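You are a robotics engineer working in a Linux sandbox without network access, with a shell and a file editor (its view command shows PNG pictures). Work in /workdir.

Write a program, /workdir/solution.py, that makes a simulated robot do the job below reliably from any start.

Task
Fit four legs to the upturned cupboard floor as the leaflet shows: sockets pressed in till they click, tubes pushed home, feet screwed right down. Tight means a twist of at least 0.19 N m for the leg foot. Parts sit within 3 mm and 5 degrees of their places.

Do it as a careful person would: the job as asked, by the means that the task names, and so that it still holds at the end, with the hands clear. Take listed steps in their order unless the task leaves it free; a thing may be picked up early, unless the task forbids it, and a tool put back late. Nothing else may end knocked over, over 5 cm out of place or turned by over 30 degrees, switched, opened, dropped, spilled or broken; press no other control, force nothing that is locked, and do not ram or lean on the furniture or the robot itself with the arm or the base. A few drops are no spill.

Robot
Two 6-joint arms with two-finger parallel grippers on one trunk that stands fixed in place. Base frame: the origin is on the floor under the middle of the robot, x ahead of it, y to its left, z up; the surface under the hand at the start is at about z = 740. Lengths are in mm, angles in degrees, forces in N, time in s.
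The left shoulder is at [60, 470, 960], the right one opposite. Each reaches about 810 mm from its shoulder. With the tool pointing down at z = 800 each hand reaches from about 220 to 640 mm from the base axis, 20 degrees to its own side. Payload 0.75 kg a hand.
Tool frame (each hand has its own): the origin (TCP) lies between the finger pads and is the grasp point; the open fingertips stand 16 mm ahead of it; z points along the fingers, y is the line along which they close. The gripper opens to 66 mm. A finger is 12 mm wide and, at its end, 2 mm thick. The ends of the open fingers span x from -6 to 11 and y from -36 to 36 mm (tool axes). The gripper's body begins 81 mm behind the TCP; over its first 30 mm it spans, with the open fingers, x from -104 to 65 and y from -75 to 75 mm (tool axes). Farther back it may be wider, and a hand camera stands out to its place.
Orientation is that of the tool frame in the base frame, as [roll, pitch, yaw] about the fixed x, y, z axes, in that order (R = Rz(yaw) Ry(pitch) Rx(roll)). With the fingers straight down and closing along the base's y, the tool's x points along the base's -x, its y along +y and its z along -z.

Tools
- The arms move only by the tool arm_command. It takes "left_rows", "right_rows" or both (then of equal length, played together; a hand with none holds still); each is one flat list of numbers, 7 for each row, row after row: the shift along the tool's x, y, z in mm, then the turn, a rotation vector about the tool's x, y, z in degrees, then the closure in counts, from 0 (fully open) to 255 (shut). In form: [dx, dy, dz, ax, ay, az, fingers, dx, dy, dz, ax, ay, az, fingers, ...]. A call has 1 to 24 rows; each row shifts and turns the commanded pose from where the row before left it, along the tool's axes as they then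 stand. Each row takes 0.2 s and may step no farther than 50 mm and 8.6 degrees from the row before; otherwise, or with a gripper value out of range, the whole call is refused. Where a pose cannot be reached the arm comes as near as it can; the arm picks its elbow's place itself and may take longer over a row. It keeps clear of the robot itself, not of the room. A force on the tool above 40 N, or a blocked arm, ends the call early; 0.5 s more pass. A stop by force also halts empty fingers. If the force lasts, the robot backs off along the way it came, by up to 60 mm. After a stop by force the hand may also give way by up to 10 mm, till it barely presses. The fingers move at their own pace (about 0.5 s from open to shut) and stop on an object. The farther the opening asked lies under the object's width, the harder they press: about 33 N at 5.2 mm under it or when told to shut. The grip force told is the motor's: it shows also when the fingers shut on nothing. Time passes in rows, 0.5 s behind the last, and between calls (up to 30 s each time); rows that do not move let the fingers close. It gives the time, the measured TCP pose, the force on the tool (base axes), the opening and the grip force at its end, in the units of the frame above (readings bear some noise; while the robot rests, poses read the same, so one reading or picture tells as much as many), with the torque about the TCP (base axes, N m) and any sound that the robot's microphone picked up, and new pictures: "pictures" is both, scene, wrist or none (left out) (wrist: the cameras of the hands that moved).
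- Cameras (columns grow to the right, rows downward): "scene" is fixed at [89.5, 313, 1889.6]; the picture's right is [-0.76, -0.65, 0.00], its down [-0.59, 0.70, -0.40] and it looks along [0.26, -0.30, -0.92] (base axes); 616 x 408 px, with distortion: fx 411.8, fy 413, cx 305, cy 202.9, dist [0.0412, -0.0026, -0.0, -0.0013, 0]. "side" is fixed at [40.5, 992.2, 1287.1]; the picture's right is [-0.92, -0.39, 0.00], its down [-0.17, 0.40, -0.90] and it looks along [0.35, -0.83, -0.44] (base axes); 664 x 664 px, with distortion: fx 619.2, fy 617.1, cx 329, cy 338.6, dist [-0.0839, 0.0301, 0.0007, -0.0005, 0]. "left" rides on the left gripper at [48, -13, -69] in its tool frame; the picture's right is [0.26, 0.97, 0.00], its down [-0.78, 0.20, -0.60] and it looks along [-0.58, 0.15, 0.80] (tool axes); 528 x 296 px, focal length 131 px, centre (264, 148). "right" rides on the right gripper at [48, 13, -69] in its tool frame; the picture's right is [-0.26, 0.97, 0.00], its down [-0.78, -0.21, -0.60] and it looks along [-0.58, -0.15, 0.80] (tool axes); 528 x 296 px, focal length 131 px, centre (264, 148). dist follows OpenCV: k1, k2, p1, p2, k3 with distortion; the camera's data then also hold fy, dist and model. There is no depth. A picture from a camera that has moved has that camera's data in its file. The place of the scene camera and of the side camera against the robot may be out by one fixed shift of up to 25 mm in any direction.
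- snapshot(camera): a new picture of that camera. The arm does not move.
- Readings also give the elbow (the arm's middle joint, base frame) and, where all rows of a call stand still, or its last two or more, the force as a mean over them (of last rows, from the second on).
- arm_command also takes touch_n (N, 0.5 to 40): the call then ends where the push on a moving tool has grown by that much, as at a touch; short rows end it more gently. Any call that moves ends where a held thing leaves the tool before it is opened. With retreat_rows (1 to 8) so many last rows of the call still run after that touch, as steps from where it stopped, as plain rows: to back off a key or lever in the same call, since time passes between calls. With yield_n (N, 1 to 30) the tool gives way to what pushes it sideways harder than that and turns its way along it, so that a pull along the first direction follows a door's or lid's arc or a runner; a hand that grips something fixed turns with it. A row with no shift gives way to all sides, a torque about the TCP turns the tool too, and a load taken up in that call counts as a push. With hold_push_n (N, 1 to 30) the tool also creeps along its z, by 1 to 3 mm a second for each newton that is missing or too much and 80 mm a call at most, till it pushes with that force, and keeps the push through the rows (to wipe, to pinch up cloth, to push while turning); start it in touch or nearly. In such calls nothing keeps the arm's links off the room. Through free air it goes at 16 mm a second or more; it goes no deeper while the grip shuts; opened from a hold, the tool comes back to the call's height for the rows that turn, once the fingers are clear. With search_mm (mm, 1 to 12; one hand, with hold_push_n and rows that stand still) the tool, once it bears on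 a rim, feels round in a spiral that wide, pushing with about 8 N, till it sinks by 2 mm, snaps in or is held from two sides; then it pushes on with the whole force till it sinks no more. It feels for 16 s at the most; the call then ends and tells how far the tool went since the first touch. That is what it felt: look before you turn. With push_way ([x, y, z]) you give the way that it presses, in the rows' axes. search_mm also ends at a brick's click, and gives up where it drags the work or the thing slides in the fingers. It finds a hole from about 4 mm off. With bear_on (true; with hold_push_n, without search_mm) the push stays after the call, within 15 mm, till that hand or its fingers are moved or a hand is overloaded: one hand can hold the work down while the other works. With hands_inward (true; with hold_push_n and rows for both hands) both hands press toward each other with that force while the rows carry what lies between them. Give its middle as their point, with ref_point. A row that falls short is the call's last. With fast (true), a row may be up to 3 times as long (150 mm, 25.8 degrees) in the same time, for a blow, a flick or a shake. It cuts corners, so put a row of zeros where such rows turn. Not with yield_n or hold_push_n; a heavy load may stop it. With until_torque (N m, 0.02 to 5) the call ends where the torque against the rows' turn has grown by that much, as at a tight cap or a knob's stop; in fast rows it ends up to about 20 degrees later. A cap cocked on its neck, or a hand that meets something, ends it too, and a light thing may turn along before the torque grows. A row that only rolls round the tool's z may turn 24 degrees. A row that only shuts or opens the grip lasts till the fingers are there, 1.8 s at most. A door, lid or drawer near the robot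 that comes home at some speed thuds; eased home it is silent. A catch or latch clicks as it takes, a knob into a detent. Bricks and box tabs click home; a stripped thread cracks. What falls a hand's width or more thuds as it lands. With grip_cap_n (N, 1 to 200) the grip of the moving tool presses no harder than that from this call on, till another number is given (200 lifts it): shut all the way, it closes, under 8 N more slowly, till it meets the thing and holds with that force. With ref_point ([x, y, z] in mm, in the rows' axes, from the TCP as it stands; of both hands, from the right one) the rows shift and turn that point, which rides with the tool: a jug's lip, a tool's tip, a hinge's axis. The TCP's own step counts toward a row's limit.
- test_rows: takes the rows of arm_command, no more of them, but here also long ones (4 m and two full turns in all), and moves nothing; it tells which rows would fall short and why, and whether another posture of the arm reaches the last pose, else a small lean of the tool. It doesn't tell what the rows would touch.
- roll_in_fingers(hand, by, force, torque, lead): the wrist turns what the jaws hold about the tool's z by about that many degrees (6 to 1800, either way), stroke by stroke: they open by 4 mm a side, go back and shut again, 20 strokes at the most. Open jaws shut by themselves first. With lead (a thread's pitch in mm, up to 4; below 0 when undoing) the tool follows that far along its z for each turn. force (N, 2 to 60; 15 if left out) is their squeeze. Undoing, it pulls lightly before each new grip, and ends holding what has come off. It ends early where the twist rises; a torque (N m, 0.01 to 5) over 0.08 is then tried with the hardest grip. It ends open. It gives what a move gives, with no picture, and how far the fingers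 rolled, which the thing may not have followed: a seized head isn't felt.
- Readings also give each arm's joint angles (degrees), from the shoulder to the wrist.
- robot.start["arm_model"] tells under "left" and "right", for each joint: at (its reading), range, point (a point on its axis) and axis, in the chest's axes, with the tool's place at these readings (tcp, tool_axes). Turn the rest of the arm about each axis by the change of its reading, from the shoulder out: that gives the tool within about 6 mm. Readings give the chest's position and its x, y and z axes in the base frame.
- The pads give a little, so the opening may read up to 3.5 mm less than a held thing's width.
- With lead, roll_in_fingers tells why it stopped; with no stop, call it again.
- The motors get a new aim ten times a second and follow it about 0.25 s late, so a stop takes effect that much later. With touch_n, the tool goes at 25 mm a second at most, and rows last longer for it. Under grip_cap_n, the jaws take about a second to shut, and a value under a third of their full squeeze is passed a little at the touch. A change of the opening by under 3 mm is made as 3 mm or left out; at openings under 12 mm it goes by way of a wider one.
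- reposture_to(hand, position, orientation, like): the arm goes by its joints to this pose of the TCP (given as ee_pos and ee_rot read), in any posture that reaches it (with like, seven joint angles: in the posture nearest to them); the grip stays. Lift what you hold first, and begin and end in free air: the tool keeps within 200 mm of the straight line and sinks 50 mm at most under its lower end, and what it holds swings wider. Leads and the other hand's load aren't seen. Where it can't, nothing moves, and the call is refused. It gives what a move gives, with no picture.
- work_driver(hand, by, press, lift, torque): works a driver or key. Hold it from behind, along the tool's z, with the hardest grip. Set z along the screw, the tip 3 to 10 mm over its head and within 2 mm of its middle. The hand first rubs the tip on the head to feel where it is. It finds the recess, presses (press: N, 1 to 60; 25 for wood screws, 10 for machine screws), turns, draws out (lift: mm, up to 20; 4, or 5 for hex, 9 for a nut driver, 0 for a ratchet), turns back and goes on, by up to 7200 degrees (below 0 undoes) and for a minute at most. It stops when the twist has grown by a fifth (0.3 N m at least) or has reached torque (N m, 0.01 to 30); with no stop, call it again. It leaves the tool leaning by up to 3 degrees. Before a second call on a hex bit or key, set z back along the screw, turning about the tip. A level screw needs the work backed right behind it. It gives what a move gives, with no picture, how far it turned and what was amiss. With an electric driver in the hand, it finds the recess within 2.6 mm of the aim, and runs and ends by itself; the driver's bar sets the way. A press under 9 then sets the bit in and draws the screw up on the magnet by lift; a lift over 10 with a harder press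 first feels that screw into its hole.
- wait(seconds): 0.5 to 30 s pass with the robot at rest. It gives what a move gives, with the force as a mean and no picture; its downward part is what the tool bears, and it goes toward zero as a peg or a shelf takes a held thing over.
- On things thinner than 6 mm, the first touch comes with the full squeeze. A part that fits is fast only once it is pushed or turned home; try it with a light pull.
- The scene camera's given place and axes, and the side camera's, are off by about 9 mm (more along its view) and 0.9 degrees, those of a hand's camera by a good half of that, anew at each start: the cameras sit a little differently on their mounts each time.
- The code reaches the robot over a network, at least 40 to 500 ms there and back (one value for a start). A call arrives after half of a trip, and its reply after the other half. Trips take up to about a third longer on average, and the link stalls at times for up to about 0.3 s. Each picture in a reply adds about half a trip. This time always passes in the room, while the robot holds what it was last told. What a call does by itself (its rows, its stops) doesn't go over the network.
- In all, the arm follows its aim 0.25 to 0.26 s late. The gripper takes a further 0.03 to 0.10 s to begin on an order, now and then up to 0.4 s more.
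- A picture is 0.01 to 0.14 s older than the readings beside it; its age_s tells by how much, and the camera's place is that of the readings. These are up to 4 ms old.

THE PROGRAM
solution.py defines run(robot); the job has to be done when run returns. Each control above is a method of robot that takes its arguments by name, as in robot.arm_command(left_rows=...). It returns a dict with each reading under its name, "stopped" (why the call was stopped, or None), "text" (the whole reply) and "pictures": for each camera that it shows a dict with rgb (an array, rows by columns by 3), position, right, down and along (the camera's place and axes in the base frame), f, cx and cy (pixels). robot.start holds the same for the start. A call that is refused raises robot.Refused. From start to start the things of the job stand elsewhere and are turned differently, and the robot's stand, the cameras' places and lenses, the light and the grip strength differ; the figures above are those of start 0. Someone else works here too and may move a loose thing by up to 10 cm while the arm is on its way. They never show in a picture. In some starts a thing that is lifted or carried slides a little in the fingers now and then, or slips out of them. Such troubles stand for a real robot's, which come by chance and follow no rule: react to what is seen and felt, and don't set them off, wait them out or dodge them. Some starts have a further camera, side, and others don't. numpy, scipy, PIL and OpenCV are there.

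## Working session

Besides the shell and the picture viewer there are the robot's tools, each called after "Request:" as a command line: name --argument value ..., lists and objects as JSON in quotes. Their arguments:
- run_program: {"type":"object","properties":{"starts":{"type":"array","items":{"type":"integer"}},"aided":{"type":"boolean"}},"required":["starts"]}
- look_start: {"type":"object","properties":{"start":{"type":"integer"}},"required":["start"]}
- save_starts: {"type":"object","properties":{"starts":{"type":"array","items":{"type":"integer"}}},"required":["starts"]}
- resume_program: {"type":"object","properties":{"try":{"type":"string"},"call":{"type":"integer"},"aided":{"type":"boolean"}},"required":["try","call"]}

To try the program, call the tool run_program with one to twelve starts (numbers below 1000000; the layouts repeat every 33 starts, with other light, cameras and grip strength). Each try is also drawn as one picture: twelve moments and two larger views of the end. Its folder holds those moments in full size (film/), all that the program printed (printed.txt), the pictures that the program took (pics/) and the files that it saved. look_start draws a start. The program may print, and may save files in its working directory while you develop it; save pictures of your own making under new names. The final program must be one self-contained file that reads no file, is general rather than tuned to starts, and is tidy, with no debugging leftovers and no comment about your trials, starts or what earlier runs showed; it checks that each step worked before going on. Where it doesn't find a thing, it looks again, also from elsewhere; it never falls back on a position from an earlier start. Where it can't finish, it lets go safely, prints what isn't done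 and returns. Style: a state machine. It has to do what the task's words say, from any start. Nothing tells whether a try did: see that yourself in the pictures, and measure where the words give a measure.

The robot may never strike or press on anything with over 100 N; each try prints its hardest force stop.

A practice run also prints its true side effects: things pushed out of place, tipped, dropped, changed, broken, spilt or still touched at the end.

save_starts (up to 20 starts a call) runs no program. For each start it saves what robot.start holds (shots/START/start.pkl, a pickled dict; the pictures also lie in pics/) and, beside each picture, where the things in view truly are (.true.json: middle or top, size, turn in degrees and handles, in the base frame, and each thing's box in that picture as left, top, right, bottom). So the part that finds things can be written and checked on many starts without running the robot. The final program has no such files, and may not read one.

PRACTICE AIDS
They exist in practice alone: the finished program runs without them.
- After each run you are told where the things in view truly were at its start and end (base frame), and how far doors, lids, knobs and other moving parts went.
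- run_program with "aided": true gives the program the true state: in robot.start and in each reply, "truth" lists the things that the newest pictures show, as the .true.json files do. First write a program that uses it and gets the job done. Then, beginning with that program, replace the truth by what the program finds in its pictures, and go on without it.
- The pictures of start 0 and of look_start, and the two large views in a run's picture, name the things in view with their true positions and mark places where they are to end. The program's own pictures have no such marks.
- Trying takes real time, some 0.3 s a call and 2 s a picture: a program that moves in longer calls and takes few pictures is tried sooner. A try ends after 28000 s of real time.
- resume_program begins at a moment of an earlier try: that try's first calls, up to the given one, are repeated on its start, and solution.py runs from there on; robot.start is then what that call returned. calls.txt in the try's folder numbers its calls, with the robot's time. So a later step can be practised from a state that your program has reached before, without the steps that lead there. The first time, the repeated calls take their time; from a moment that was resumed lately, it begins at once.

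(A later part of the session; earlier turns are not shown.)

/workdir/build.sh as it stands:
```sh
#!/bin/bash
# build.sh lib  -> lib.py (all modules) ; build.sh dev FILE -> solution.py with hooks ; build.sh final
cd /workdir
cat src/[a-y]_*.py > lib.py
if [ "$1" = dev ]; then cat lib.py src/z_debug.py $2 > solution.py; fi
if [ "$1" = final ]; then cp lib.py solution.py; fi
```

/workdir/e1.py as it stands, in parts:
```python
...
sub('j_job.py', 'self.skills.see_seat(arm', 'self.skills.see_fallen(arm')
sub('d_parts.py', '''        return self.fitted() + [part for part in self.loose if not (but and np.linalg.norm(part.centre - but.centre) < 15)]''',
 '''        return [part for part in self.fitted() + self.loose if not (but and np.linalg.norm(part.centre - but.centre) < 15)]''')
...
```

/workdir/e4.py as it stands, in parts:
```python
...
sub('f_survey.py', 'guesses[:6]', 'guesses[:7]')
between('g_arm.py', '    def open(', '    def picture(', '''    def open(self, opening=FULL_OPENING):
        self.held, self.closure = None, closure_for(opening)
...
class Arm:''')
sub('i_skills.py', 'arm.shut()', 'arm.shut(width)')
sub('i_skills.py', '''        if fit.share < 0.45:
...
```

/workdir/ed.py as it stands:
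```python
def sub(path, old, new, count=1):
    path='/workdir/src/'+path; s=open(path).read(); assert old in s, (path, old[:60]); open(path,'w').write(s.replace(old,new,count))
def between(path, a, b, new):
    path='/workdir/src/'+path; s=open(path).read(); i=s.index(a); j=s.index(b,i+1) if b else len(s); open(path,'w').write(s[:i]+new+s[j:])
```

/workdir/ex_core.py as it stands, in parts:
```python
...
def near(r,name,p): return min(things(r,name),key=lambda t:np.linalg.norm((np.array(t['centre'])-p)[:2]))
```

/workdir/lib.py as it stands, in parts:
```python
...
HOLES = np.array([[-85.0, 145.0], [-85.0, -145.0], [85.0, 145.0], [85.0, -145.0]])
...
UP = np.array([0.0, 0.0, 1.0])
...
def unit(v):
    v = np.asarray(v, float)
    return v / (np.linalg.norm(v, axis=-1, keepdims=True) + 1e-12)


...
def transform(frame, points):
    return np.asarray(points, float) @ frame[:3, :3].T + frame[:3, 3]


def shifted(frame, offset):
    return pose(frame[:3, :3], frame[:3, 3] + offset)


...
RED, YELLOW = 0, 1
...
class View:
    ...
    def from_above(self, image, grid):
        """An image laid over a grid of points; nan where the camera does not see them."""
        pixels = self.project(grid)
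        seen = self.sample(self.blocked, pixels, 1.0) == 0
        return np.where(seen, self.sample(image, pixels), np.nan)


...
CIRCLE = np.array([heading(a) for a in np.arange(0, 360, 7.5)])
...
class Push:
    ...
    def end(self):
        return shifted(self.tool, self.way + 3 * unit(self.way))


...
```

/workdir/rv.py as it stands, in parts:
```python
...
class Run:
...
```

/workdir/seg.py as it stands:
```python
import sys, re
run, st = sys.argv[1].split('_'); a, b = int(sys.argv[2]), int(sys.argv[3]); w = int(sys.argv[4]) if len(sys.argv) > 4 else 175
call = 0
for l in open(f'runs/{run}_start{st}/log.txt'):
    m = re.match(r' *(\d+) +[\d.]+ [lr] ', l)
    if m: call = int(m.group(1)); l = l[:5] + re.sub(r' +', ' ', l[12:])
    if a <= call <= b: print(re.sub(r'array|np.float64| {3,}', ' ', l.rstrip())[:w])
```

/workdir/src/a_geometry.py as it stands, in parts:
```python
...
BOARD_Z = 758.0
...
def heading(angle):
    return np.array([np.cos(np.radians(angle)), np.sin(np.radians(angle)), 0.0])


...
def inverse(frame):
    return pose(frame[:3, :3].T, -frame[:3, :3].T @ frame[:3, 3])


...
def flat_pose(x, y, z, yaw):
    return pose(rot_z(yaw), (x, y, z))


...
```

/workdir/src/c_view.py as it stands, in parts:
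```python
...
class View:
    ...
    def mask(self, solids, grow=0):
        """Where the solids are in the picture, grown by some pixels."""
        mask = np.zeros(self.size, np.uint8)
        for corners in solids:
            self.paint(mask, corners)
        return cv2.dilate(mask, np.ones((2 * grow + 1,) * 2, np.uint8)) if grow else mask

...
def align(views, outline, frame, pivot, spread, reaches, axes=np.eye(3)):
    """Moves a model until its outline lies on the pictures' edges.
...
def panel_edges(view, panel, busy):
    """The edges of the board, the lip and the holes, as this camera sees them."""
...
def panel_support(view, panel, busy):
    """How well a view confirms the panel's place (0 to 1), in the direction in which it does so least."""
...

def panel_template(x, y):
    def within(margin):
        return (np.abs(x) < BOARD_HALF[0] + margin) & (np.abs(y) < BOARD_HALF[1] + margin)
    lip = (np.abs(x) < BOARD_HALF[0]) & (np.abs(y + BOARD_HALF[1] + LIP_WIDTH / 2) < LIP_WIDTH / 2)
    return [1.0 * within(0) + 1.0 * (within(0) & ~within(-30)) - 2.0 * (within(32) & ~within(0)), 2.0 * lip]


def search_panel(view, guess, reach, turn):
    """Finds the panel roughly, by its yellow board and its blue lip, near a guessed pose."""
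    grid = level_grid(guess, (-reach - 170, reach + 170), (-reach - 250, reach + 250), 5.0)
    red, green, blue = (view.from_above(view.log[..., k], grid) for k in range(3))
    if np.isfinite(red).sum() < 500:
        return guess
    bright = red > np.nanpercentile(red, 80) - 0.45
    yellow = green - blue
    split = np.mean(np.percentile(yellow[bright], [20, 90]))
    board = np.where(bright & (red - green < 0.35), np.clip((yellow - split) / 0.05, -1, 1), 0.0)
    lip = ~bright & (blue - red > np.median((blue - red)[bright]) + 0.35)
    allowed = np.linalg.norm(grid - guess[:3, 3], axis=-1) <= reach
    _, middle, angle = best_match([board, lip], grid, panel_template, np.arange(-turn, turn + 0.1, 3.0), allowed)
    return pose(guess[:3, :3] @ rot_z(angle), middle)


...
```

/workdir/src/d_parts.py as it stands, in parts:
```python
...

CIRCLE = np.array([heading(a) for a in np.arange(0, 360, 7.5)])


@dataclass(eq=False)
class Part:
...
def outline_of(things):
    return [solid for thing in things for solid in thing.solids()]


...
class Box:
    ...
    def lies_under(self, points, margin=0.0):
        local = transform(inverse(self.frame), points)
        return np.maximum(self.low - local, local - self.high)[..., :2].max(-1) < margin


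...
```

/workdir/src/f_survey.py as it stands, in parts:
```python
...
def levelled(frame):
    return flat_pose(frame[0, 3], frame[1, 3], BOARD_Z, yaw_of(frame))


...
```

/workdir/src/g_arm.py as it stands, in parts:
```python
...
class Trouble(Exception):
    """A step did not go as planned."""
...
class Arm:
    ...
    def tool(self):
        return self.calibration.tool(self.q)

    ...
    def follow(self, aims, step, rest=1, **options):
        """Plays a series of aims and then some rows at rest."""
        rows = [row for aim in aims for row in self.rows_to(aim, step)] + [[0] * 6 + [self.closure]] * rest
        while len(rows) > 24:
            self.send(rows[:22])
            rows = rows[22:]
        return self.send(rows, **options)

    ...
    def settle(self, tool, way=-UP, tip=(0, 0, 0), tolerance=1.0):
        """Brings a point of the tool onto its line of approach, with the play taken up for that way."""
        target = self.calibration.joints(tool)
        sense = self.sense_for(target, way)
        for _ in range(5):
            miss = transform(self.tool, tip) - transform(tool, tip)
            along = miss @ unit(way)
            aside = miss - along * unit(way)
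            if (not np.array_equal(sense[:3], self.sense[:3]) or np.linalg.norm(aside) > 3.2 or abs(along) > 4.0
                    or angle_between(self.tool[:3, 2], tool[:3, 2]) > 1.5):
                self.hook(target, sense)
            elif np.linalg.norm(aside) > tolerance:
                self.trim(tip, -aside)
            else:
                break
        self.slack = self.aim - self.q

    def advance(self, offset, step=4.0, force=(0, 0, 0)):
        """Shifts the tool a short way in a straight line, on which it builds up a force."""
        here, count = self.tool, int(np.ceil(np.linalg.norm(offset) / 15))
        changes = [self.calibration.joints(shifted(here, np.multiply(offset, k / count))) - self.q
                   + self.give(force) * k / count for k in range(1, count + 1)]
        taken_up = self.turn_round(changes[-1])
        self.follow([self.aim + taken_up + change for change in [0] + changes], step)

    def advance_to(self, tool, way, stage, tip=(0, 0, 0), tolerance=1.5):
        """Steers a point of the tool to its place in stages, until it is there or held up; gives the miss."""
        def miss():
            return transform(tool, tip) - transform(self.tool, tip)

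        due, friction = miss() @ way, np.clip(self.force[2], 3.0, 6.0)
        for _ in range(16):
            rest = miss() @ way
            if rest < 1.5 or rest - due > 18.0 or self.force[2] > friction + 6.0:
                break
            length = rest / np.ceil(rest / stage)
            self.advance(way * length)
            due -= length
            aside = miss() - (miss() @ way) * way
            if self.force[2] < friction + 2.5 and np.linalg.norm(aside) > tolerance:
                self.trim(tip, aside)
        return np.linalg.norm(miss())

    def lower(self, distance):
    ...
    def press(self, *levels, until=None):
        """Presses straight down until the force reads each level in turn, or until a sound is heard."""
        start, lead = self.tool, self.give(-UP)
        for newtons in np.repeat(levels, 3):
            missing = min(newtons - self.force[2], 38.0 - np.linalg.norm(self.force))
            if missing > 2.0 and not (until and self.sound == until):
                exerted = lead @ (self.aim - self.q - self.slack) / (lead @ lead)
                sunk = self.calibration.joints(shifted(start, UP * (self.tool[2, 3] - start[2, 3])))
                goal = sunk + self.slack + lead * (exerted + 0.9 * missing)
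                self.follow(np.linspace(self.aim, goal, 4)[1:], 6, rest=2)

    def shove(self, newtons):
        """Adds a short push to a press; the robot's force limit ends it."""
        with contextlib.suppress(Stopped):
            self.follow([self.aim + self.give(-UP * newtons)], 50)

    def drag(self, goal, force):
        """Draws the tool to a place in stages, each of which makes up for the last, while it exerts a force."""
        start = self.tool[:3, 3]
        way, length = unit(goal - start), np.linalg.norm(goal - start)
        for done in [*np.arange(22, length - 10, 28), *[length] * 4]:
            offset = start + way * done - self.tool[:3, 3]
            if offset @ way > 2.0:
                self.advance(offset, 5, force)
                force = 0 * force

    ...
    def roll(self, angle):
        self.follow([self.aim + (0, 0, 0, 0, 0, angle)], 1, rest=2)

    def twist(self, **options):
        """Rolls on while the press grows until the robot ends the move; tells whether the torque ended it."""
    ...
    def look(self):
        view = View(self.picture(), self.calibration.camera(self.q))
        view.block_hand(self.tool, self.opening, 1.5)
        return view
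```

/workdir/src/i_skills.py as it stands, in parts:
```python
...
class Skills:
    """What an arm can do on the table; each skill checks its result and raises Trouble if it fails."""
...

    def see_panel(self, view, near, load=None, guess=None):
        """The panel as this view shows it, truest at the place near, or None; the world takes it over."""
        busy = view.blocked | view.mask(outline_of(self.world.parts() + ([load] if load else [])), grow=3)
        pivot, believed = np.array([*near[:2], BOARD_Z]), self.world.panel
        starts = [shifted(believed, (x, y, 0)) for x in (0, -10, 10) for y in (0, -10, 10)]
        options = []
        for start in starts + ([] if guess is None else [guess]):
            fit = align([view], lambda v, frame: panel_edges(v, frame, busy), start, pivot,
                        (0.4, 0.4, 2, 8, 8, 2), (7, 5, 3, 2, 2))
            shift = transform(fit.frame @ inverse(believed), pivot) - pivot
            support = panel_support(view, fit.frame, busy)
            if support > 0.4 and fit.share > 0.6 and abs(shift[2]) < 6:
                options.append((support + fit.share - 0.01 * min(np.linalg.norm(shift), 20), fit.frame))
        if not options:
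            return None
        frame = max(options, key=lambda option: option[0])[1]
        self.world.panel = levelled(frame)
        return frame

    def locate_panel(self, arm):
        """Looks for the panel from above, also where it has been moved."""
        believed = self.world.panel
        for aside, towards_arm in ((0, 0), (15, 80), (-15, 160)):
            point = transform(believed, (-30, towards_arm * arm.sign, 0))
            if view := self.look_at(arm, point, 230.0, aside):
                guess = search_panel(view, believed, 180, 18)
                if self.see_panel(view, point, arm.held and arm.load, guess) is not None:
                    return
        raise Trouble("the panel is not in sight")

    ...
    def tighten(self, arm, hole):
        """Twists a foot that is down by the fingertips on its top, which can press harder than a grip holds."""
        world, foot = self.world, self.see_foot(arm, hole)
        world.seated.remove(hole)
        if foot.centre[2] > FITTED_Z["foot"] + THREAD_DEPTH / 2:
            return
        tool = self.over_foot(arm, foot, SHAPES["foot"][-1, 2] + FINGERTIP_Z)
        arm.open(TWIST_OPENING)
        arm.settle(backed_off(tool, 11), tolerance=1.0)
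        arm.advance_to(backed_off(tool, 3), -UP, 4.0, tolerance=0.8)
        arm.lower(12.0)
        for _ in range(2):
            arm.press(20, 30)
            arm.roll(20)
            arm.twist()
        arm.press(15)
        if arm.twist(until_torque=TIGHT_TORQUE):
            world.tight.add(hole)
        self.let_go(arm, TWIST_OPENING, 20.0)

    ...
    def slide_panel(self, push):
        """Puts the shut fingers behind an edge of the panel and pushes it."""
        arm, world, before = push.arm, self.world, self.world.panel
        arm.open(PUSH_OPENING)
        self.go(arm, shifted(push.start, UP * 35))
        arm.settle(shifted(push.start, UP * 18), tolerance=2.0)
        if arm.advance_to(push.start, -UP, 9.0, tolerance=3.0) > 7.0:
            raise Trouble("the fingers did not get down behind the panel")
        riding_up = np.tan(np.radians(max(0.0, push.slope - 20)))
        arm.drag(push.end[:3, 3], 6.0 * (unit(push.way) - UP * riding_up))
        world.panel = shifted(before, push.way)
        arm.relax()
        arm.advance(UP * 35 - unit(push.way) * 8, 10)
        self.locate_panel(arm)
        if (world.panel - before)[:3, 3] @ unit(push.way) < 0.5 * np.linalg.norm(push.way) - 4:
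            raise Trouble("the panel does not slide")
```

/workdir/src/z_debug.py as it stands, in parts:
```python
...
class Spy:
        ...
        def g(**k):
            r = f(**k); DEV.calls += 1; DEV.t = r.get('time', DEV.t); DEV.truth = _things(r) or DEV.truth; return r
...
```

```bash
cd /workdir && cat src/a_geometry.py src/e_calibration.py && cat d5.py d8.py t1.py | head -80 && ls runs | tail -30
```

```text
"""Fits four legs (socket, tube, foot) to an upturned cupboard floor with two soft arms.

The scene camera maps the table, the hand cameras calibrate the arms on the panel and guide
every grasp and insertion, and a state machine works through the steps of the leaflet.
Lengths are in mm, angles in degrees, forces in N; poses are 4 x 4 matrices in the base frame.
"""
import collections
import contextlib
import enum
import functools
import itertools
from dataclasses import dataclass, field, replace

import cv2
import numpy as np
from scipy.ndimage import map_coordinates
from scipy.optimize import least_squares
from scipy.spatial.transform import Rotation

# ---------------------------------------------------------------------------------------------
# Sizes of the things
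# ---------------------------------------------------------------------------------------------

TABLE_Z = 740.0
BOARD_Z = 758.0
LIP_Z = 776.0
RACK_Z = 756.0

# The panel's frame has its origin in the middle of the board's top, with the lip towards -y.
BOARD_HALF = np.array([130.0, 200.0])
LIP_WIDTH = 22.0
HOLE_RADIUS = 7.7
HOLES = np.array([[-85.0, 145.0], [-85.0, -145.0], [85.0, 145.0], [85.0, -145.0]])

# Each part is a stack of cylinders (radius, from, to) along its axis, from its middle; a hole is a disc.
SHAPES = {
    "hole": np.array([[HOLE_RADIUS, -0.1, 0.1]]),
    "socket": np.array([[7.0, -20.5, -7.5], [29.0, -7.5, -2.5], [20.0, -2.5, 20.5]]),
    "tube": np.array([[15.0, -60.0, -37.0], [17.0, -37.0, 60.0]]),
    "foot": np.array([[21.5, -20.5, 10.5], [28.0, 10.5, 20.5]]),
}
KINDS = ("socket", "tube", "foot")
FITTED_Z = {"hole": BOARD_Z, "socket": 765.5, "tube": 823.0, "foot": 878.0}

UP = np.array([0.0, 0.0, 1.0])


# ---------------------------------------------------------------------------------------------
# Geometry
# ---------------------------------------------------------------------------------------------

def unit(v):
    v = np.asarray(v, float)
    return v / (np.linalg.norm(v, axis=-1, keepdims=True) + 1e-12)


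def heading(angle):
    return np.array([np.cos(np.radians(angle)), np.sin(np.radians(angle)), 0.0])


def rot_z(angle):
    c, s = np.cos(np.radians(angle)), np.sin(np.radians(angle))
    return np.array([[c, -s, 0.0], [s, c, 0.0], [0.0, 0.0, 1.0]])


def rot_y(angle):
    c, s = np.cos(np.radians(angle)), np.sin(np.radians(angle))
    return np.array([[c, 0.0, s], [0.0, 1.0, 0.0], [-s, 0.0, c]])


def from_rotvec(vector):
    return cv2.Rodrigues(np.radians(np.asarray(vector, float)))[0]


def to_rotvec(rotation):
    return Rotation.from_matrix(rotation).as_rotvec(degrees=True)


def angle_between(a, b):
    return np.degrees(np.arccos(np.clip(unit(a) @ unit(b), -1, 1)))


def turn_onto(a, b):
    """The least rotation that takes direction a to direction b."""
    normal = np.cross(a, b)
    if np.linalg.norm(normal) < 1e-9:
        normal = np.cross(a, [1.0, 0.1, 0.0])
    return from_rotvec(unit(normal) * angle_between(a, b))


def pose(rotation=None, position=(0, 0, 0)):
    matrix = np.eye(4)
    if rotation is not None:
        matrix[:3, :3] = rotation
    matrix[:3, 3] = position
    return matrix


def inverse(frame):
    return pose(frame[:3, :3].T, -frame[:3, :3].T @ frame[:3, 3])


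def transform(frame, points):
    return np.asarray(points, float) @ frame[:3, :3].T + frame[:3, 3]


def shifted(frame, offset):
    return pose(frame[:3, :3], frame[:3, 3] + offset)


def about(pivot, rotation, offset=0.0):
    """The motion that turns about a pivot and then shifts."""
    return pose(rotation, pivot - rotation @ pivot + offset)


def yaw_of(frame):
    return np.degrees(np.arctan2(frame[1, 0], frame[0, 0]))


def flat_pose(x, y, z, yaw):
    return pose(rot_z(yaw), (x, y, z))


def box_corners(low, high):
    return np.array(list(itertools.product(*zip(low, high))), float)


# ---------------------------------------------------------------------------------------------
# Calibration of an arm and its camera
# ---------------------------------------------------------------------------------------------

class Calibration:
    """Joint offsets, the shoulder's shift and the camera's seat, which the readings do not tell."""

    SPREAD = np.array([1, 1, 1, 3, 3, 3, 5, 5, 3, 0.6, 0.6, 0.6, 6, 6, 6], float)

    def __init__(self, shoulder, mount, values=None):
        self.given_shoulder, self.given_mount = shoulder, mount
        self.values = np.zeros(15) if values is None else values
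        self.offsets = self.values[:6]
        self.shoulder = shoulder + self.values[6:9]
        self.mount = pose(from_rotvec(self.values[9:12]) @ mount[:3, :3], mount[:3, 3] + self.values[12:])

    def tool(self, q):
        return forward(self.shoulder, q + self.offsets)

    def joints(self, tool):
        return backward(self.shoulder, tool) - self.offsets

    def camera(self, q):
        return self.tool(q) @ self.mount

    def varied(self, values):
        return Calibration(self.given_shoulder, self.given_mount, values)

    def raised(self, height):
        return self.varied(self.values + height * np.eye(15)[8])


def fit_calibration(calibration, sightings, panel, panel_spread):
    """The calibration and panel pose that explain sightings (joints, camera pose, Fit) of the panel."""
    play = np.diag([0.15, 0.15, 0.15, 0.6, 0.6, 0.6]) ** 2
    weights = [np.linalg.cholesky(np.linalg.inv(np.linalg.inv(fit.information + 1e-3 * np.eye(6)) + play)).T
               for _, _, fit in sightings]
    spread = np.r_[Calibration.SPREAD, panel_spread]

    def unpack(x):
        return calibration.varied(x[:15]), panel @ flat_pose(x[15], x[16], 0.0, x[17])

    def mismatches(x):
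        model, frame = unpack(x)
        rows = []
        for (q, camera, fit), weight in zip(sightings, weights):
            motion = camera @ inverse(model.camera(q)) @ frame @ inverse(fit.frame)
            pivot = np.array([*camera[:2, 3], BOARD_Z])
            turn = np.degrees(cv2.Rodrigues(motion[:3, :3])[0].ravel())
            rows.append(weight @ np.r_[turn, transform(motion, pivot) - pivot])
        return np.array(rows)

    x, trust = np.r_[calibration.values, 0, 0, 0], np.ones(len(sightings))
    for _ in range(5):
        x = least_squares(lambda v: np.r_[(mismatches(v) * trust[:, None]).ravel(), v / spread], x, max_nfev=3).x
        sizes = np.linalg.norm(mismatches(x), axis=1)
        trust = 1 / np.sqrt(1 + (sizes / 3) ** 4)
    return (*unpack(x), int(np.sum(sizes < 5)))


def calibrate(calibration, shots, panel, panel_spread):
    """Calibrates an arm from shots (joints, picture) of the panel; also tells how many agree."""
    agreeing = 0
    for rough in (True, False, False):
        sightings = []
        for q, picture in shots:
            view = View(picture, calibration.camera(q))
            view.block_hand(calibration.tool(q), FULL_OPENING, 5.0 if rough else 1.5)
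            fit = align_panel(view, panel, 40) if rough else align_panel(view, panel, 0, tight=0.2)
            if fit.found > 50 and fit.share > 0.5:
                sightings.append((q, view.camera, fit))
        if len(sightings) < 4:
            return calibration, panel, 0
        calibration, panel, agreeing = fit_calibration(calibration, sightings, panel, panel_spread)
    return calibration, panel, agreeing
RESUME = ('033_start0', 947, 'SCREW')
def body(job, state):
    L, R = job.arms; sk, w = job.skills, job.world
    L.open(); foot = sk.see_foot(L, 2); sk.grip_foot(L, foot, -30)
    L.advance(UP * 45, 8)
    tl = pose(tool_down(-90, 0) @ rot_z(-45), (360, 80, 1080))
    L.travel([within_reach(L, shifted(L.tool, UP * 130)), L.calibration.joints(tl)]); L.anchor(); L.settle(tl, tolerance=2)
    part = L.tool @ pose(rot_y(180), (0, 0, 112)); tr = part @ pose(tool_down(165, 80))
    R.anchor(); R.open()
    R.travel([R.calibration.joints(backed_off(tr, 130))]); R.anchor(); R.look()
    R.travel([R.calibration.joints(backed_off(tr, 50))]); R.settle(backed_off(tr, 40), tr[:3, 2], tolerance=2); R.look()
    R.advance_to(tr, tr[:3, 2], 12.0); R.look(); R.shut(); R.rest(); R.look(); L.relax(); R.relax()
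    out = []
    def rep(tag):
        r = L.robot.arm_command(left_rows=[0.] * 6 + [255.], right_rows=[0.] * 6 + [255.], pictures='wrist'); L.read(r); R.read(r)
        T = {t['name'].split()[-1]: t for t in _things(r) if t['centre'][2] > 930}
        rel = (T['foot']['yaw'] - T['tube']['yaw']) % 360 if 'foot' in T and 'tube' in T else -1
        note('####', tag, 'q6 %.1f e6 %.2f ML %.3f MR %.3f rel %d tube %s tilt %s' % (L.q[5], L.aim[5] - L.q[5], r['left_moment'][2], r['right_moment'][2], rel, T.get('tube', {}).get('yaw'), T.get('tube', {}).get('tilt')), L.force, r.get('heard', ''))
        return r['left_moment'][2]
    rep('start')
    for k in range(10): L.roll(-3); rep('undo')
    for k in range(45):
        L.roll(2)
        if abs(rep('do')) > 0.8: break
    for k in range(14): L.roll(-2); rep('undo')
def run(robot): dev_run(robot, body)
import sys
exec(open('/workdir/d6.py').read().split('def body')[0].split('\n', 1)[1])
RESUME = ('033_start0', 947, 'SCREW')
_tw = Arm.twist
def tw(L, **o):
    if not o: r = _tw(L); rep(L, 'ramp'); return r
    for T in (0.06, 0.09, 0.12, 0.15, 0.18, 0.22):
        if L.q[5] > 70: L.relax(); L.advance(UP * 12, 6); L.roll(-200); L.lower(20)
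        L.press(15); q = L.q[5]; r = _tw(L, until_torque=T); rep(L, 'T%.2f %s %d' % (T, r, L.q[5] - q))
    return r
Arm.twist = tw
def body(job, state):
    job.step(State.TIGHTEN)
def run(robot): dev_run(robot, body)
from lib import *
import pickle,time
from mont import mont
np.set_printoptions(precision=2,suppress=True,linewidth=200)
def toolpose(r,h): return pose(Rotation.from_euler('xyz',r[h+'_ee_rot'],degrees=True).as_matrix(),r[h+'_ee_pos'])
def draw(view,E,sc=1.5):
    im=np.clip(view.rgb[...,::-1],0,255).astype(np.uint8); im=(255*(im/255.)**.75).astype(np.uint8); im[view.blocked>0,0]=120
    im=cv2.resize(im,None,fx=sc,fy=sc,interpolation=cv2.INTER_CUBIC)
    if E is not None and len(E.points):
        st,ok=find_steps(view,E,2); u=view.project(E.points); ok&=np.linalg.norm(st-u,axis=1)<1
        for p,o in zip(u,ok): im[int(np.clip((p[1]+.5)*sc,0,im.shape[0]-1)),int(np.clip((p[0]+.5)*sc,0,im.shape[1]-1))]=(0,255,0) if o else (0,0,255)
    return im
if __name__=='__main__':
  ims=[]; OUT={}
  for st in (3,4,8,9,12,15):
    s,L=pickle.load(open('runs/024_start%d/log.pkl'%st,'rb')); T=s['truth']; T=T if isinstance(T,list) else T['things']
    c=[t for t in T if 'panel' in t['name']][0]['centre']; P=flat_pose(c[0],c[1]+11,758,0)
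    l=[l for l in L if l and l[1]=='scene'][0]; p=l[4]['pictures']['scene']; v=View(p,camera_pose(p)); t0=time.time()
    G=search_panel(v,flat_pose(450,0,758,0),300,30); t1=time.time()
    f=align([v],lambda v,F:panel_edges(v,F,v.blocked),G,G[:3,3],[1,1,5,20,20,15],(4,3,2,2))
    print(st,'scene',G[:3,3]-P[:3,3],yaw_of(G),f.frame[:3,3]-P[:3,3],to_rotvec(f.frame[:3,:3]),f.found,'%.2f'%f.share,'%.2f %.2f'%(t1-t0,time.time()-t1))
    for h in ('left','right'):
        o=[]
        for i,l in enumerate([l for l in L if l and l[1]=='cal' and l[0]==h]):
            p=l[4]['pictures'][h]; v=View(p,camera_pose(p)); v.block_hand(toolpose(l[4],h),66,5)
            G=search_panel(v,P,50,9); piv=v.eye*[1,1,0]+[0,0,758]
            f=align([v],lambda v,F:panel_edges(v,F,v.blocked),G,piv,[4,4,4,15,15,10],(10,8,6,4,3,2,2))
            o.append('%d/%.2f'%(f.found,f.share)); OUT[st,h,i]=(f,piv,l[4],P)
            if f.share<.7 or (i==0 and st==3): ims.append(draw(v,panel_edges(v,f.frame,v.blocked),1)); cv2.putText(ims[-1],'%d %s %d'%(st,h,i),(5,20),0,.7,(0,255,0),2)
        print('  ',h,o)
  cv2.imwrite('v/a.png',mont(ims[:15],3)); pickle.dump(OUT,open('calfits.pkl','wb'))
031_start8
031_start9
032_start0
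032_start18
032_start19
032_start28
032_start8
032_start9
033_start0
033_start18
033_start19
033_start28
033_start8
033_start9
034_start0
035_start0
036_start0
037_start0
038_start0
039_start10
039_start15
039_start20
039_start23
039_start26
039_start28
039_start30
039_start4
039_start5
039_start8
040_start26
```

```bash
cd /workdir && python3 seg.py 039_4 1142 1175 150; python3 seg.py 039_15 1178 1200 150
```

```text
1142 l advance<let_go P 274.8 209.3 940.5 z -0.1 -1.0 q6 -38 F -0.6 0.8 -4.5 M -0.10 e [ 0.0 -0.5 -0.6 -0.1 0.2 0.5] g 40.7
=== CHOOSE call 1142 t 1982
=== SLIDE call 1142 t 1982 ( ([465.2,  69.4]),  ([366.2,  65.4]))
1143 l travel<go P 338.8 69.5 996.6 z 0.6 -0.7 q6 1 F -6.4 8.7 -2.4 M 0.09 e [-0.5 0.3 -0.7 -0.1 -0.0 0.9] g 40.7
1144 l look<look_at P 338.8 69.3 996.4 z 0.6 -0.7 q6 1 F -4.7 7.5 -2.1 M 0.14 e [-0.5 0.3 -0.6 -0.1 0.0 0.7] g 40.7
 TRUE pane(362,57,758.0 t0 y-90)
 see_panel 0.1s ( ([363.4,  63.2, 758.6]),  ([0.4, 0.1, 0.4]))
1145 l anchor<take_over P 338.2 67.8 991.6 z 0.3 -0.3 q6 2 F -1.8 3.6 1.0 M 0.14 e [-0.3 -0.3 -0.5 -0.1 0.0 0.4] g 40.7
1146 l rest<open P 338.1 67.7 990.5 z 0.2 -0.1 q6 2 F -1.4 2.3 1.3 M 0.00 e [-0.3 -0.5 -0.4 -0.1 -0.1 0.4] g 3.6
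1147 l travel<go P 202.8 90.7 1104.4 z -12.3 -1.1 q6 114 F 0.6 -0.5 3.0 M 0.09 e [ -1.2 21.4 24.7 -0.5 -45.9 9.1] g 3.6
1148 l travel<go P 219.8 45.8 805.9 z -11.7 -0.6 q6 123 F 0.9 -0.9 2.3 M 0.07 e [-0.3 -0.2 -0.0 -0.1 -0.4 0.4] g 3.6
1149 l hook<settle P 212.5 48.1 776.6 z -11.7 0.4 q6 124 F 0.0 -1.9 3.0 M 0.05 e [ 0.4 -0.3 -0.2 -0.4 0.2 0.2] g 3.6
1150 l hook<settle P 216.0 46.5 781.2 z -12.2 -0.1 q6 124 F -0.6 0.9 2.4 M -0.02 e [ 0.4 -0.6 -0.0 -0.1 0.1 -0.0] g 3.6
1151 l advance<advance_to P 216.2 47.4 773.0 z -12.2 0.2 q6 124 F -0.5 0.2 3.0 M 0.00 e [ 0.4 -0.6 -0.0 -0.3 -0.1 0.3] g 3.6
1152 l advance<advance_to P 216.8 47.5 765.0 z -12.1 0.1 q6 124 F -0.3 -0.6 3.0 M 0.01 e [ 0.3 -0.5 -0.1 -0.4 -0.1 0.5] g 3.6
1153 l advance<drag P 232.2 46.3 766.8 z -12.6 0.1 q6 127 F -12.9 8.3 5.6 M 0.10 e [ 2.8 -0.3 -1.2 1.0 -0.5 0.1] g 3.6
1154 l advance<drag P 262.0 44.8 769.1 z -12.7 -0.3 q6 129 F -15.5 6.2 10.5 M 0.12 e [ 3.5 -0.0 -0.8 1.4 -0.8 0.4] g 3.6
1155 l advance<drag P 289.8 46.1 769.3 z -12.8 -0.7 q6 132 F -15.9 3.3 14.3 M 0.07 e [ 4.2 0.3 -0.4 1.8 -1.1 0.4] g 3.2
1156 l advance<drag P 321.9 46.8 768.9 z -13.0 -1.1 q6 136 F -19.1 2.6 20.2 M 0.17 e [ 5.2 0.8 -0.4 2.5 -1.2 0.3] g 3.2
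1157 l advance<drag P 324.6 47.9 769.0 z -12.7 -1.5 q6 137 F -15.2 -5.6 26.5 M 0.07 e [ 6.1 1.4 0.5 2.5 -1.4 0.6] g 3.2
1158 l advance<drag P 324.5 48.2 769.2 z -12.7 -1.7 q6 137 F -15.2 -9.9 30.0 M -0.02 e [ 6.9 1.8 0.7 2.8 -1.7 0.7] g 2.9
1159 l advance<drag P 324.4 48.6 768.6 z -12.8 -2.1 q6 138 F 0.1 -0.7 -0.8 M 0.01 e [ 7.7 2.2 0.8 3.2 -1.9 0.7] g 3.6 stopped in row 4 (left hand): th
!!! TROUBLE stopped in row 4 (left hand): the force on the tool passed its limit at 43 N (the readings are from after the stop); the commanded pose is
=== RECOVER call 1159 t 2020
1160 l relax<get_clear P 324.6 48.1 770.2 z -12.9 -2.0 q6 139 F -1.2 1.2 -2.9 M 0.00 e [-0.0 -0.9 0.0 0.0 -0.4 -0.0] g 3.6
1161 l rest<get_clear P 325.1 47.4 771.1 z -12.9 -2.1 q6 139 F -2.2 2.5 -2.8 M 0.03 e [ 0.0 -0.9 0.2 0.0 -0.5 -0.1] g 3.6
1162 l rest<open P 324.7 46.6 771.4 z -12.9 -2.2 q6 139 F 1.1 -2.3 -3.3 M 0.04 e [ 0.1 -0.8 0.2 0.1 -0.4 -0.1] g 19.4
1163 l travel<get_clear P 333.8 47.7 813.5 z -13.2 -2.0 q6 138 F 0.2 0.2 -5.1 M -0.06 e [ 0.1 -1.3 0.1 0.1 -0.3 -0.5] g 19.4
1164 l anchor<get_clear P 334.5 48.2 812.5 z -12.9 -2.0 q6 138 F 4.6 -6.4 0.4 M -0.13 e [ 0.1 -1.3 -0.2 -0.2 0.1 -0.3] g 19.4
1165 l travel<go P 333.7 64.7 977.2 z -0.8 1.3 q6 2 F 0.7 -1.0 -4.0 M -0.10 e [-0.1 -1.9 -0.7 -0.1 -0.1 -0.2] g 19.4
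1166 l look<look_at P 333.8 64.7 977.5 z -0.8 1.3 q6 2 F 1.6 -1.2 -3.5 M -0.12 e [-0.1 -2.0 -0.6 -0.1 -0.2 -0.2] g 19.4
 TRUE pane(458,53,758.0 t0 y-89)
 see_panel 0.2s None
1167 l travel<go P 287.3 105.3 975.9 z 11.0 10.1 q6 -15 F 4.7 -9.5 1.1 M -0.07 e [-0.1 -1.5 -0.3 0.1 -0.1 -0.2] g 19.4
1168 l look<look_at P 287.3 105.4 975.9 z 11.0 10.1 q6 -15 F 5.1 -8.8 0.9 M -0.05 e [-0.1 -1.4 -0.3 0.1 -0.1 -0.2] g 19.4
 TRUE pane(458,53,758.0 t0 y-89)
 see_panel 0.1s ( ([461.3, 163.8, 757.3]),  ([-0.1,  0.4,  0.5]))
1169 l travel<go P 281.8 26.5 959.3 z 12.3 8.3 q6 -11 F -3.5 9.6 -1.8 M 0.10 e [-0.1 -0.3 -1.3 0.1 -0.0 0.5] g 19.4
1170 l look<look_at P 281.7 25.5 959.1 z 12.3 8.1 q6 -11 F -1.6 3.3 0.2 M 0.12 e [-0.1 -0.3 -1.3 0.1 0.2 0.4] g 19.4
 TRUE pane(458,53,758.0 t0 y-89)
1171 l travel<go P 366.0 76.3 960.1 z -12.4 -7.8 q6 14 F -0.8 -0.7 0.5 M 0.07 e [-0.0 -0.5 -0.8 -0.2 0.2 0.1] g 19.4
1172 l look<look_at P 365.9 76.2 960.1 z -12.4 -7.8 q6 14 F -2.3 2.1 -0.3 M 0.08 e [-0.0 -0.5 -0.8 -0.2 0.2 0.2] g 19.4
 TRUE pane(458,53,758.0 t0 y-89)
 see_panel 0.1s None
 find_parts 0.8s tube(370.9,203.4,814.9 t1.4) tube(391.2,222.0,818.4 t2.9)
=== CHOOSE call 1172 t 2038
=== SLIDE call 1172 t 2038 ( ([465.2,  69.4]),  ([461.3, 163.8]))
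=== PICK call 1172 t 2038 left tube(370.9,203.4,814.9 t0.0) pitch 0 open 54 -> tube(400.0,460.0,800.0 t0.0)
1173 l anchor<take_over P 366.1 75.9 960.0 z -12.3 -7.9 q6 14 F -1.5 2.4 0.8 M 0.10 e [-0.0 -0.5 -0.8 -0.2 0.3 0.1] g 19.4
1174 l rest<open P 366.1 75.9 959.3 z -12.4 -7.8 q6 14 F 1.6 -1.9 0.8 M 0.09 e [-0.1 -0.7 -0.7 -0.1 0.2 0.1] g 54.4
1175 l travel<go P 369.0 198.9 913.7 z -0.2 -0.4 q6 -83 F 6.0 -7.3 1.6 M -0.05 e [ 0.4 -1.2 -0.1 0.5 0.2 -0.5] g 54.4
1178 l advance<let_go P 436.4 54.7 936.1 z 0.0 -1.2 q6 -57 F -1.6 1.9 -4.9 M 0.03 e [ 0.0 -0.9 -0.7 0.0 -0.1 0.1] g 40.8
=== CHOOSE call 1178 t 2349
=== SLIDE call 1178 t 2349 ( ([412.7, 172.0]),  ([352.1, 196.1]))
1179 l travel<go P 319.9 192.0 994.1 z 0.8 -1.3 q6 0 F 6.1 -8.0 1.9 M 0.09 e [ 0.5 0.0 -0.3 0.3 0.5 0.5] g 40.8
1180 l look<look_at P 319.9 192.1 994.0 z 0.8 -1.3 q6 0 F 5.7 -7.8 1.5 M 0.10 e [ 0.5 0.0 -0.3 0.3 0.6 0.4] g 40.8
 TRUE pane(347,183,758.0 t0 y-90)
 see_panel 0.2s ( ([349.4, 194.5, 758.3]),  ([ 0.1, -0.1,  1.0]))
1181 l anchor<take_over P 320.0 194.8 991.7 z 0.3 -0.5 q6 0 F -2.0 1.1 0.5 M 0.08 e [ 0.3 -0.3 -0.4 0.1 0.0 0.2] g 40.8
1182 l rest<open P 320.2 195.1 991.5 z 0.3 -0.5 q6 0 F -1.1 0.4 1.2 M 0.10 e [ 0.2 -0.3 -0.4 0.1 0.1 0.2] g 4.0
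1183 l travel<go P 206.3 210.0 802.6 z -28.0 -1.0 q6 -0 F 2.2 0.0 2.8 M -0.09 e [-0.4 -0.7 0.7 -0.4 -0.2 -0.2] g 4.0
1184 l hook<settle P 200.1 212.8 800.4 z -28.5 -0.4 q6 -0 F 2.2 -1.2 2.4 M -0.04 e [-0.1 2.4 0.6 -1.4 -3.0 1.3] g 4.0
1185 l hook<settle P 199.9 213.0 800.3 z -28.6 -0.3 q6 -0 F 1.2 -0.4 3.1 M -0.05 e [-0.0 5.2 0.8 -2.3 -5.7 2.5] g 4.0
1186 l hook<settle P 199.8 213.1 800.2 z -28.6 -0.3 q6 -0 F 2.0 0.7 2.2 M -0.05 e [ 0.1 8.0 0.9 -3.3 -8.3 3.8] g 4.0
1187 l hook<settle P 199.6 213.3 800.1 z -28.6 -0.3 q6 -0 F 1.6 -1.4 2.4 M -0.08 e [ 0.1 10.9 1.0 -4.2 -11.0 5.1] g 4.0
1188 l hook<settle P 199.3 213.5 800.0 z -28.6 -0.3 q6 -0 F 0.7 -0.3 2.2 M -0.08 e [ 0.2 13.7 1.1 -5.1 -13.6 6.3] g 4.0
1189 l advance<advance_to P 199.6 213.3 797.9 z -28.5 -0.2 q6 -0 F 1.0 -1.0 3.1 M -0.01 e [ 0.3 14.8 1.2 -5.6 -14.6 7.1] g 4.0
1190 l advance<advance_to P 199.4 213.7 796.4 z -28.5 -0.1 q6 -0 F 1.9 -0.1 3.5 M 0.00 e [ 0.3 15.9 1.2 -5.9 -15.7 7.8] g 4.0
1191 l advance<advance_to P 199.1 214.6 792.3 z -28.4 -0.0 q6 0 F 1.0 -2.4 3.7 M 0.02 e [ 0.3 16.6 1.0 -6.2 -16.1 8.0] g 4.0
1192 l advance<advance_to P 198.9 214.8 792.2 z -28.4 -0.0 q6 0 F 1.1 -1.7 2.6 M -0.03 e [ 0.3 17.8 1.0 -6.5 -17.1 8.6] g 4.0
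!!! TROUBLE the fingers did not get down behind the panel
=== RECOVER call 1192 t 2370
1193 l relax<get_clear P 195.9 216.9 800.3 z -29.3 0.5 q6 -1 F 1.8 -1.5 -5.7 M 0.03 e [ -0.1 14.2 1.6 -5.2 -15.5 6.9] g 4.0
1194 l rest<get_clear P 195.9 216.9 800.5 z -29.3 0.5 q6 -1 F 1.6 -0.6 -5.4 M -0.01 e [ -0.1 14.2 1.6 -5.2 -15.5 6.9] g 4.0
1195 l rest<open P 198.5 218.8 800.1 z -29.1 0.6 q6 -1 F 0.8 2.3 0.0 M -0.07 e [ -0.5 14.2 1.6 -5.6 -15.5 7.0] g 20.0
1196 l travel<get_clear P 229.3 207.6 931.1 z -29.9 0.7 q6 -6 F -1.1 -0.2 -5.2 M 0.00 e [ 0.1 6.8 9.2 -0.8 -16.9 3.7] g 20.0
1197 l anchor<get_clear P 224.0 215.9 843.5 z -28.3 0.1 q6 -3 F 1.4 -1.7 2.6 M 0.01 e [ 0.1 -0.2 0.1 -0.2 -0.1 -0.0] g 20.0
1198 l travel<go P 318.9 197.9 980.1 z -0.8 0.9 q6 0 F 0.0 1.3 -5.4 M 0.08 e [-0.3 -1.4 -1.2 -0.1 0.2 0.5] g 20.0
1199 l look<look_at P 319.0 197.7 980.4 z -0.7 0.9 q6 0 F 0.4 0.6 -4.5 M 0.04 e [-0.3 -1.4 -1.2 -0.1 0.2 0.4] g 20.0
 TRUE pane(347,183,758.0 t0 y-90)
 see_panel 0.1s ( ([349.6, 194.9, 757.3]),  ([ 0.3, -0.1,  0.9]))
1200 l travel<go P 155.6 191.1 959.3 z 12.8 7.0 q6 -23 F 2.2 -8.0 1.5 M -0.02 e [-0.1 -0.9 -0.3 0.2 0.1 -0.1] g 20.0
```

```bash
cd /workdir && cp -r src src_bak_ctx2 && cat > e5.py <<'EOF'
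from ed import *
sub('g_arm.py', '''            else:
                break
        self.slack = self.aim - self.q
''', '''            else:
                break
            if np.abs(self.aim - self.q).max() > 4.0:
                raise Trouble(f"the {self.side} arm does not get to its place")
        self.slack = self.aim - self.q
''')
sub('g_arm.py', '''        return np.linalg.norm(miss())
''', '''        return np.linalg.norm(miss() - min(miss() @ way, 0.0) * way)
''')
sub('g_arm.py', '''                self.follow(np.linspace(self.aim, goal, 4)[1:], 6, rest=2)
''', '''                with contextlib.suppress(Stopped):
                    self.follow(np.linspace(self.aim, goal, 4)[1:], 6, rest=2)
''')
sub('g_arm.py', '''            if offset @ way > 2.0:
                self.advance(offset, 5, force)
''', '''            if self.force[2] > 8.0:
                offset[2] = max(offset[2], 0.0)
            if offset @ way > 3.0 and np.linalg.norm(self.force) < 32.0:
                self.advance(offset, 5, force)
''')
sub('i_skills.py', '''        for _ in range(2):
            arm.press(20, 30)
            arm.roll(20)
            arm.twist()
''', '''        for _ in range(2):
            with contextlib.suppress(Stopped):
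                arm.press(20, 30)
                arm.roll(20)
                arm.twist()
''')
sub('i_skills.py', '''        arm.drag(push.end[:3, 3], 6.0 * (unit(push.way) - UP * riding_up))
        world.panel = shifted(before, push.way)
''', '''        with contextlib.suppress(Stopped):
            arm.drag(push.end[:3, 3], 6.0 * (unit(push.way) - UP * riding_up))
        short = max(0.0, (push.end - arm.tool)[:3, 3] @ unit(push.way))
        world.panel = shifted(before, unit(push.way) * max(0.0, np.linalg.norm(push.way) - short))
''')
EOF
python3 e5.py && ./build.sh lib && cat > t30.py <<'EOF'
import rv, sys
from rv import *
def shades(view, world, panel):
    out=[]
    for index, leg in enumerate(world.legs):
        vals = view.from_above(view.channels[RED], transform(panel, (*HOLES[index], 0)) + CIRCLE * (24 if leg else 3))
        if np.isfinite(vals).mean() > 0.8: out.append((len(leg), np.nanmedian(vals)))
    return out
S={0:[],1:[],2:[],3:[]}; N=[]
for s in (5,10,15,30,28,20,23,4):
    R=Run('039_start%d'%s)
    for l in R.looks:
        if l['tag']!='look_at' or l['call']<110 or (s==4 and l['call']>1159): continue
        job,arm,v=R.look(l['call']); w=job.world
        sk=Skills(w); fr=sk.see_panel(v, transform(v.camera,(0,0,0)), arm.held and arm.load)
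        if fr is None: continue
        o=shades(v,w,fr); N.append(len(o))
        for n,x in o: S[n].append((round(x,2),s,l['call']))
for n in S: 
    a=sorted(S[n]); print(n,len(a),[x[0] for x in a[::max(1,len(a)//8)]],a[-4:])
print(np.bincount(N))
EOF
OMP_NUM_THREADS=1 python3 t30.py
```

```text
0 55 [np.float64(0.06), np.float64(0.33), np.float64(0.37), np.float64(0.39), np.float64(0.4), np.float64(0.43), np.float64(0.47), np.float64(0.54), np.float64(0.58), np.float64(0.82)] [(np.float64(0.7), 20, 111), (np.float64(0.7), 30, 130), (np.float64(0.8), 15, 115), (np.float64(0.82), 4, 111)]
1 15 [np.float64(0.05), np.float64(0.2), np.float64(0.22), np.float64(0.22), np.float64(0.23), np.float64(0.23), np.float64(0.23), np.float64(0.24), np.float64(0.25), np.float64(0.25), np.float64(0.25), np.float64(0.26), np.float64(0.26), np.float64(0.28), np.float64(0.29)] [(np.float64(0.26), 10, 309), (np.float64(0.26), 23, 337), (np.float64(0.28), 23, 358), (np.float64(0.29), 10, 323)]
2 45 [np.float64(0.2), np.float64(0.24), np.float64(0.24), np.float64(0.25), np.float64(0.26), np.float64(0.28), np.float64(0.28), np.float64(0.3), np.float64(0.36)] [(np.float64(0.4), 30, 784), (np.float64(0.42), 20, 1099), (np.float64(0.43), 20, 1097), (np.float64(0.49), 20, 1091)]
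3 83 [np.float64(0.21), np.float64(0.24), np.float64(0.25), np.float64(0.25), np.float64(0.27), np.float64(0.29), np.float64(0.33), np.float64(0.34), np.float64(0.49)] [(np.float64(0.4), 30, 1235), (np.float64(0.49), 20, 1065), (np.float64(0.49), 20, 1099), (np.float64(0.56), 20, 1099)]
[ 9 17 56 23]
```

```bash
cd /workdir && cat > e6.py <<'EOF'
from ed import *
between('i_skills.py', '    def see_panel(self', '    def locate_panel', '''    def see_panel(self, view, near, load=None, guess=None):
        """The panel as this view shows it, truest at the place near, or None; the world takes it over."""
        pivot, believed = np.array([*near[:2], BOARD_Z]), self.world.panel
        starts = [shifted(believed, (x, y, 0)) for x in (0, -10, 10) for y in (0, -10, 10)]
        options = []
        for start in starts + ([] if guess is None else [guess]):
            parts = replace(self.world, panel=start).parts() + ([load] if load else [])
            busy = view.blocked | view.mask(outline_of(parts), grow=3)
            fit = align([view], lambda v, frame: panel_edges(v, frame, busy), start, pivot,
                        (0.4, 0.4, 2, 8, 8, 2), (7, 5, 3, 2, 2))
            shift = transform(fit.frame @ inverse(believed), pivot) - pivot
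            support = panel_support(view, fit.frame, busy)
            if (support > 0.4 and fit.share > 0.6 and abs(shift[2]) < 6
                    and (np.linalg.norm(shift) < 15 or seats_show(view, fit.frame, self.world.legs))):
                options.append((support + fit.share - 0.01 * min(np.linalg.norm(shift), 20), fit.frame))
        if not options:
            return None
        frame = max(options, key=lambda option: option[0])[1]
        self.world.panel = levelled(frame)
        return frame

''')
sub('c_view.py', '''def panel_template(x, y):''', '''def seats_show(view, panel, legs):
    """Whether the holes, or the sockets in them, look dark where a panel in this pose would have them."""
    rings = [transform(panel, (*hole, 0) + CIRCLE * (24 if leg else 3)) for hole, leg in zip(HOLES, legs)]
    shades = [view.from_above(view.channels[RED], ring) for ring in rings]
    shades = [np.nanmedian(values) for values in shades if np.isfinite(values).mean() > 0.8]
    return bool(shades) and np.median(shades) < 0.7 and max(shades) < 0.88


def panel_template(x, y):''')
sub('c_view.py', 'def search_panel(view, guess, reach, turn):', 'def search_panel(view, guess, reach, turn, racks=()):')
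sub('c_view.py', '''    lip = ~bright &''', '''    for rack in racks:
        board[rack.lies_under(grid)] = -1.0
    lip = ~bright &''')
sub('i_skills.py', 'search_panel(view, believed, 180, 18)', 'search_panel(view, believed, 180, 18, self.world.racks)')
sub('d_parts.py', '''CIRCLE = np.array([heading(a) for a in np.arange(0, 360, 7.5)])


''', '')
sub('a_geometry.py', '''def rot_z(angle):''', '''CIRCLE = np.array([heading(angle) for angle in np.arange(0, 360, 7.5)])


def rot_z(angle):''')
EOF
python3 e6.py && ./build.sh lib && cat > t31.py <<'EOF'
import rv, sys, collections
from rv import *
C=collections.Counter(); bad=[]
for s in map(int,sys.argv[1:]):
    R=Run('039_start%d'%s)
    for l in R.looks:
        if l['tag']!='look_at' or l['call']<110 or (s==4 and l['call']>1168): continue
        job,arm,v=R.look(l['call']); w=job.world
        T=[t for t in l['truth'] if 'panel' in t['name']]
        if not T or arm.tool[2,3]<965: continue
        tp=np.array(T[0]['centre'][:2])+(0,11)
        if np.linalg.norm(arm.tool[:2,3]-tp)>200: continue
        sk=Skills(w); base=w.panel if np.linalg.norm(w.panel[:2,3]-tp)<30 else flat_pose(*tp,758,0)
        for d in ((0,0),(-100,0),(90,10),(0,45),(-40,-40),(25,0)):
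            w.panel=shifted(base,(*d,0)); g=search_panel(v,w.panel,180,18,w.racks)
            fr=sk.see_panel(v, transform(w.panel,(-30,0,0)), arm.held and arm.load, g)
            e=None if fr is None else np.linalg.norm(fr[:2,3]-tp)
            k='none' if e is None else 'ok' if e<20 else 'wrong'
            C[k, d==(0,0), arm.opening>50]+=1
            if k=='wrong' or (k=='none' and d==(-100,0)): bad.append((s,l['call'],d,k,e and round(e),round(np.linalg.norm(g[:2,3]-tp)),round(arm.opening)))
print(sorted(C.items())); print(bad)
EOF
(OMP_NUM_THREADS=1 python3 t31.py 5 10 15 30 & OMP_NUM_THREADS=1 python3 t31.py 28 20 23 4 8; wait) | sed 's/np.True_/T/g; s/np.False_/F/g'
```

```text
[(('none', False, False), 11), (('none', False, True), 5), (('none', True, True), 1), (('ok', False, False), 88), (('ok', False, True), 55), (('ok', True, False), 20), (('ok', True, True), 11), (('wrong', False, False), 1)]
[(23, 110, (-100, 0), 'none', None, 12, 66), (23, 337, (-100, 0), 'wrong', 100, 74, 39), (4, 1166, (-100, 0), 'none', None, 55, 19), (4, 1168, (-100, 0), 'none', None, 55, 19)]
[(('none', False, False), 9), (('none', False, True), 7), (('ok', False, False), 106), (('ok', False, True), 37), (('ok', True, False), 23), (('ok', True, True), 8), (('wrong', False, False), 5), (('wrong', False, True), 6), (('wrong', True, False), 1), (('wrong', True, True), 2)]
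[(5, 218, (-100, 0), 'none', None, 35, 4), (5, 530, (0, 0), 'wrong', 23, 24, 66), (5, 530, (-100, 0), 'wrong', 23, 25, 66), (5, 530, (90, 10), 'wrong', 23, 24, 66), (5, 530, (0, 45), 'wrong', 23, 22, 66), (5, 530, (-40, -40), 'wrong', 23, 24, 66), (5, 530, (25, 0), 'wrong', 23, 26, 66), (5, 532, (0, 0), 'wrong', 22, 37, 66), (5, 532, (-100, 0), 'none', None, 40, 66), (5, 532, (25, 0), 'wrong', 22, 38, 66), (5, 550, (-100, 0), 'none', None, 36, 54), (5, 1097, (-100, 0), 'none', None, 55, 4), (5, 1594, (0, 0), 'wrong', 25, 27, 4), (5, 1594, (-100, 0), 'wrong', 25, 28, 4), (5, 1594, (90, 10), 'wrong', 24, 26, 4), (5, 1594, (0, 45), 'wrong', 25, 26, 4), (5, 1594, (-40, -40), 'wrong', 24, 24, 4), (5, 1594, (25, 0), 'wrong', 25, 28, 4)]
```

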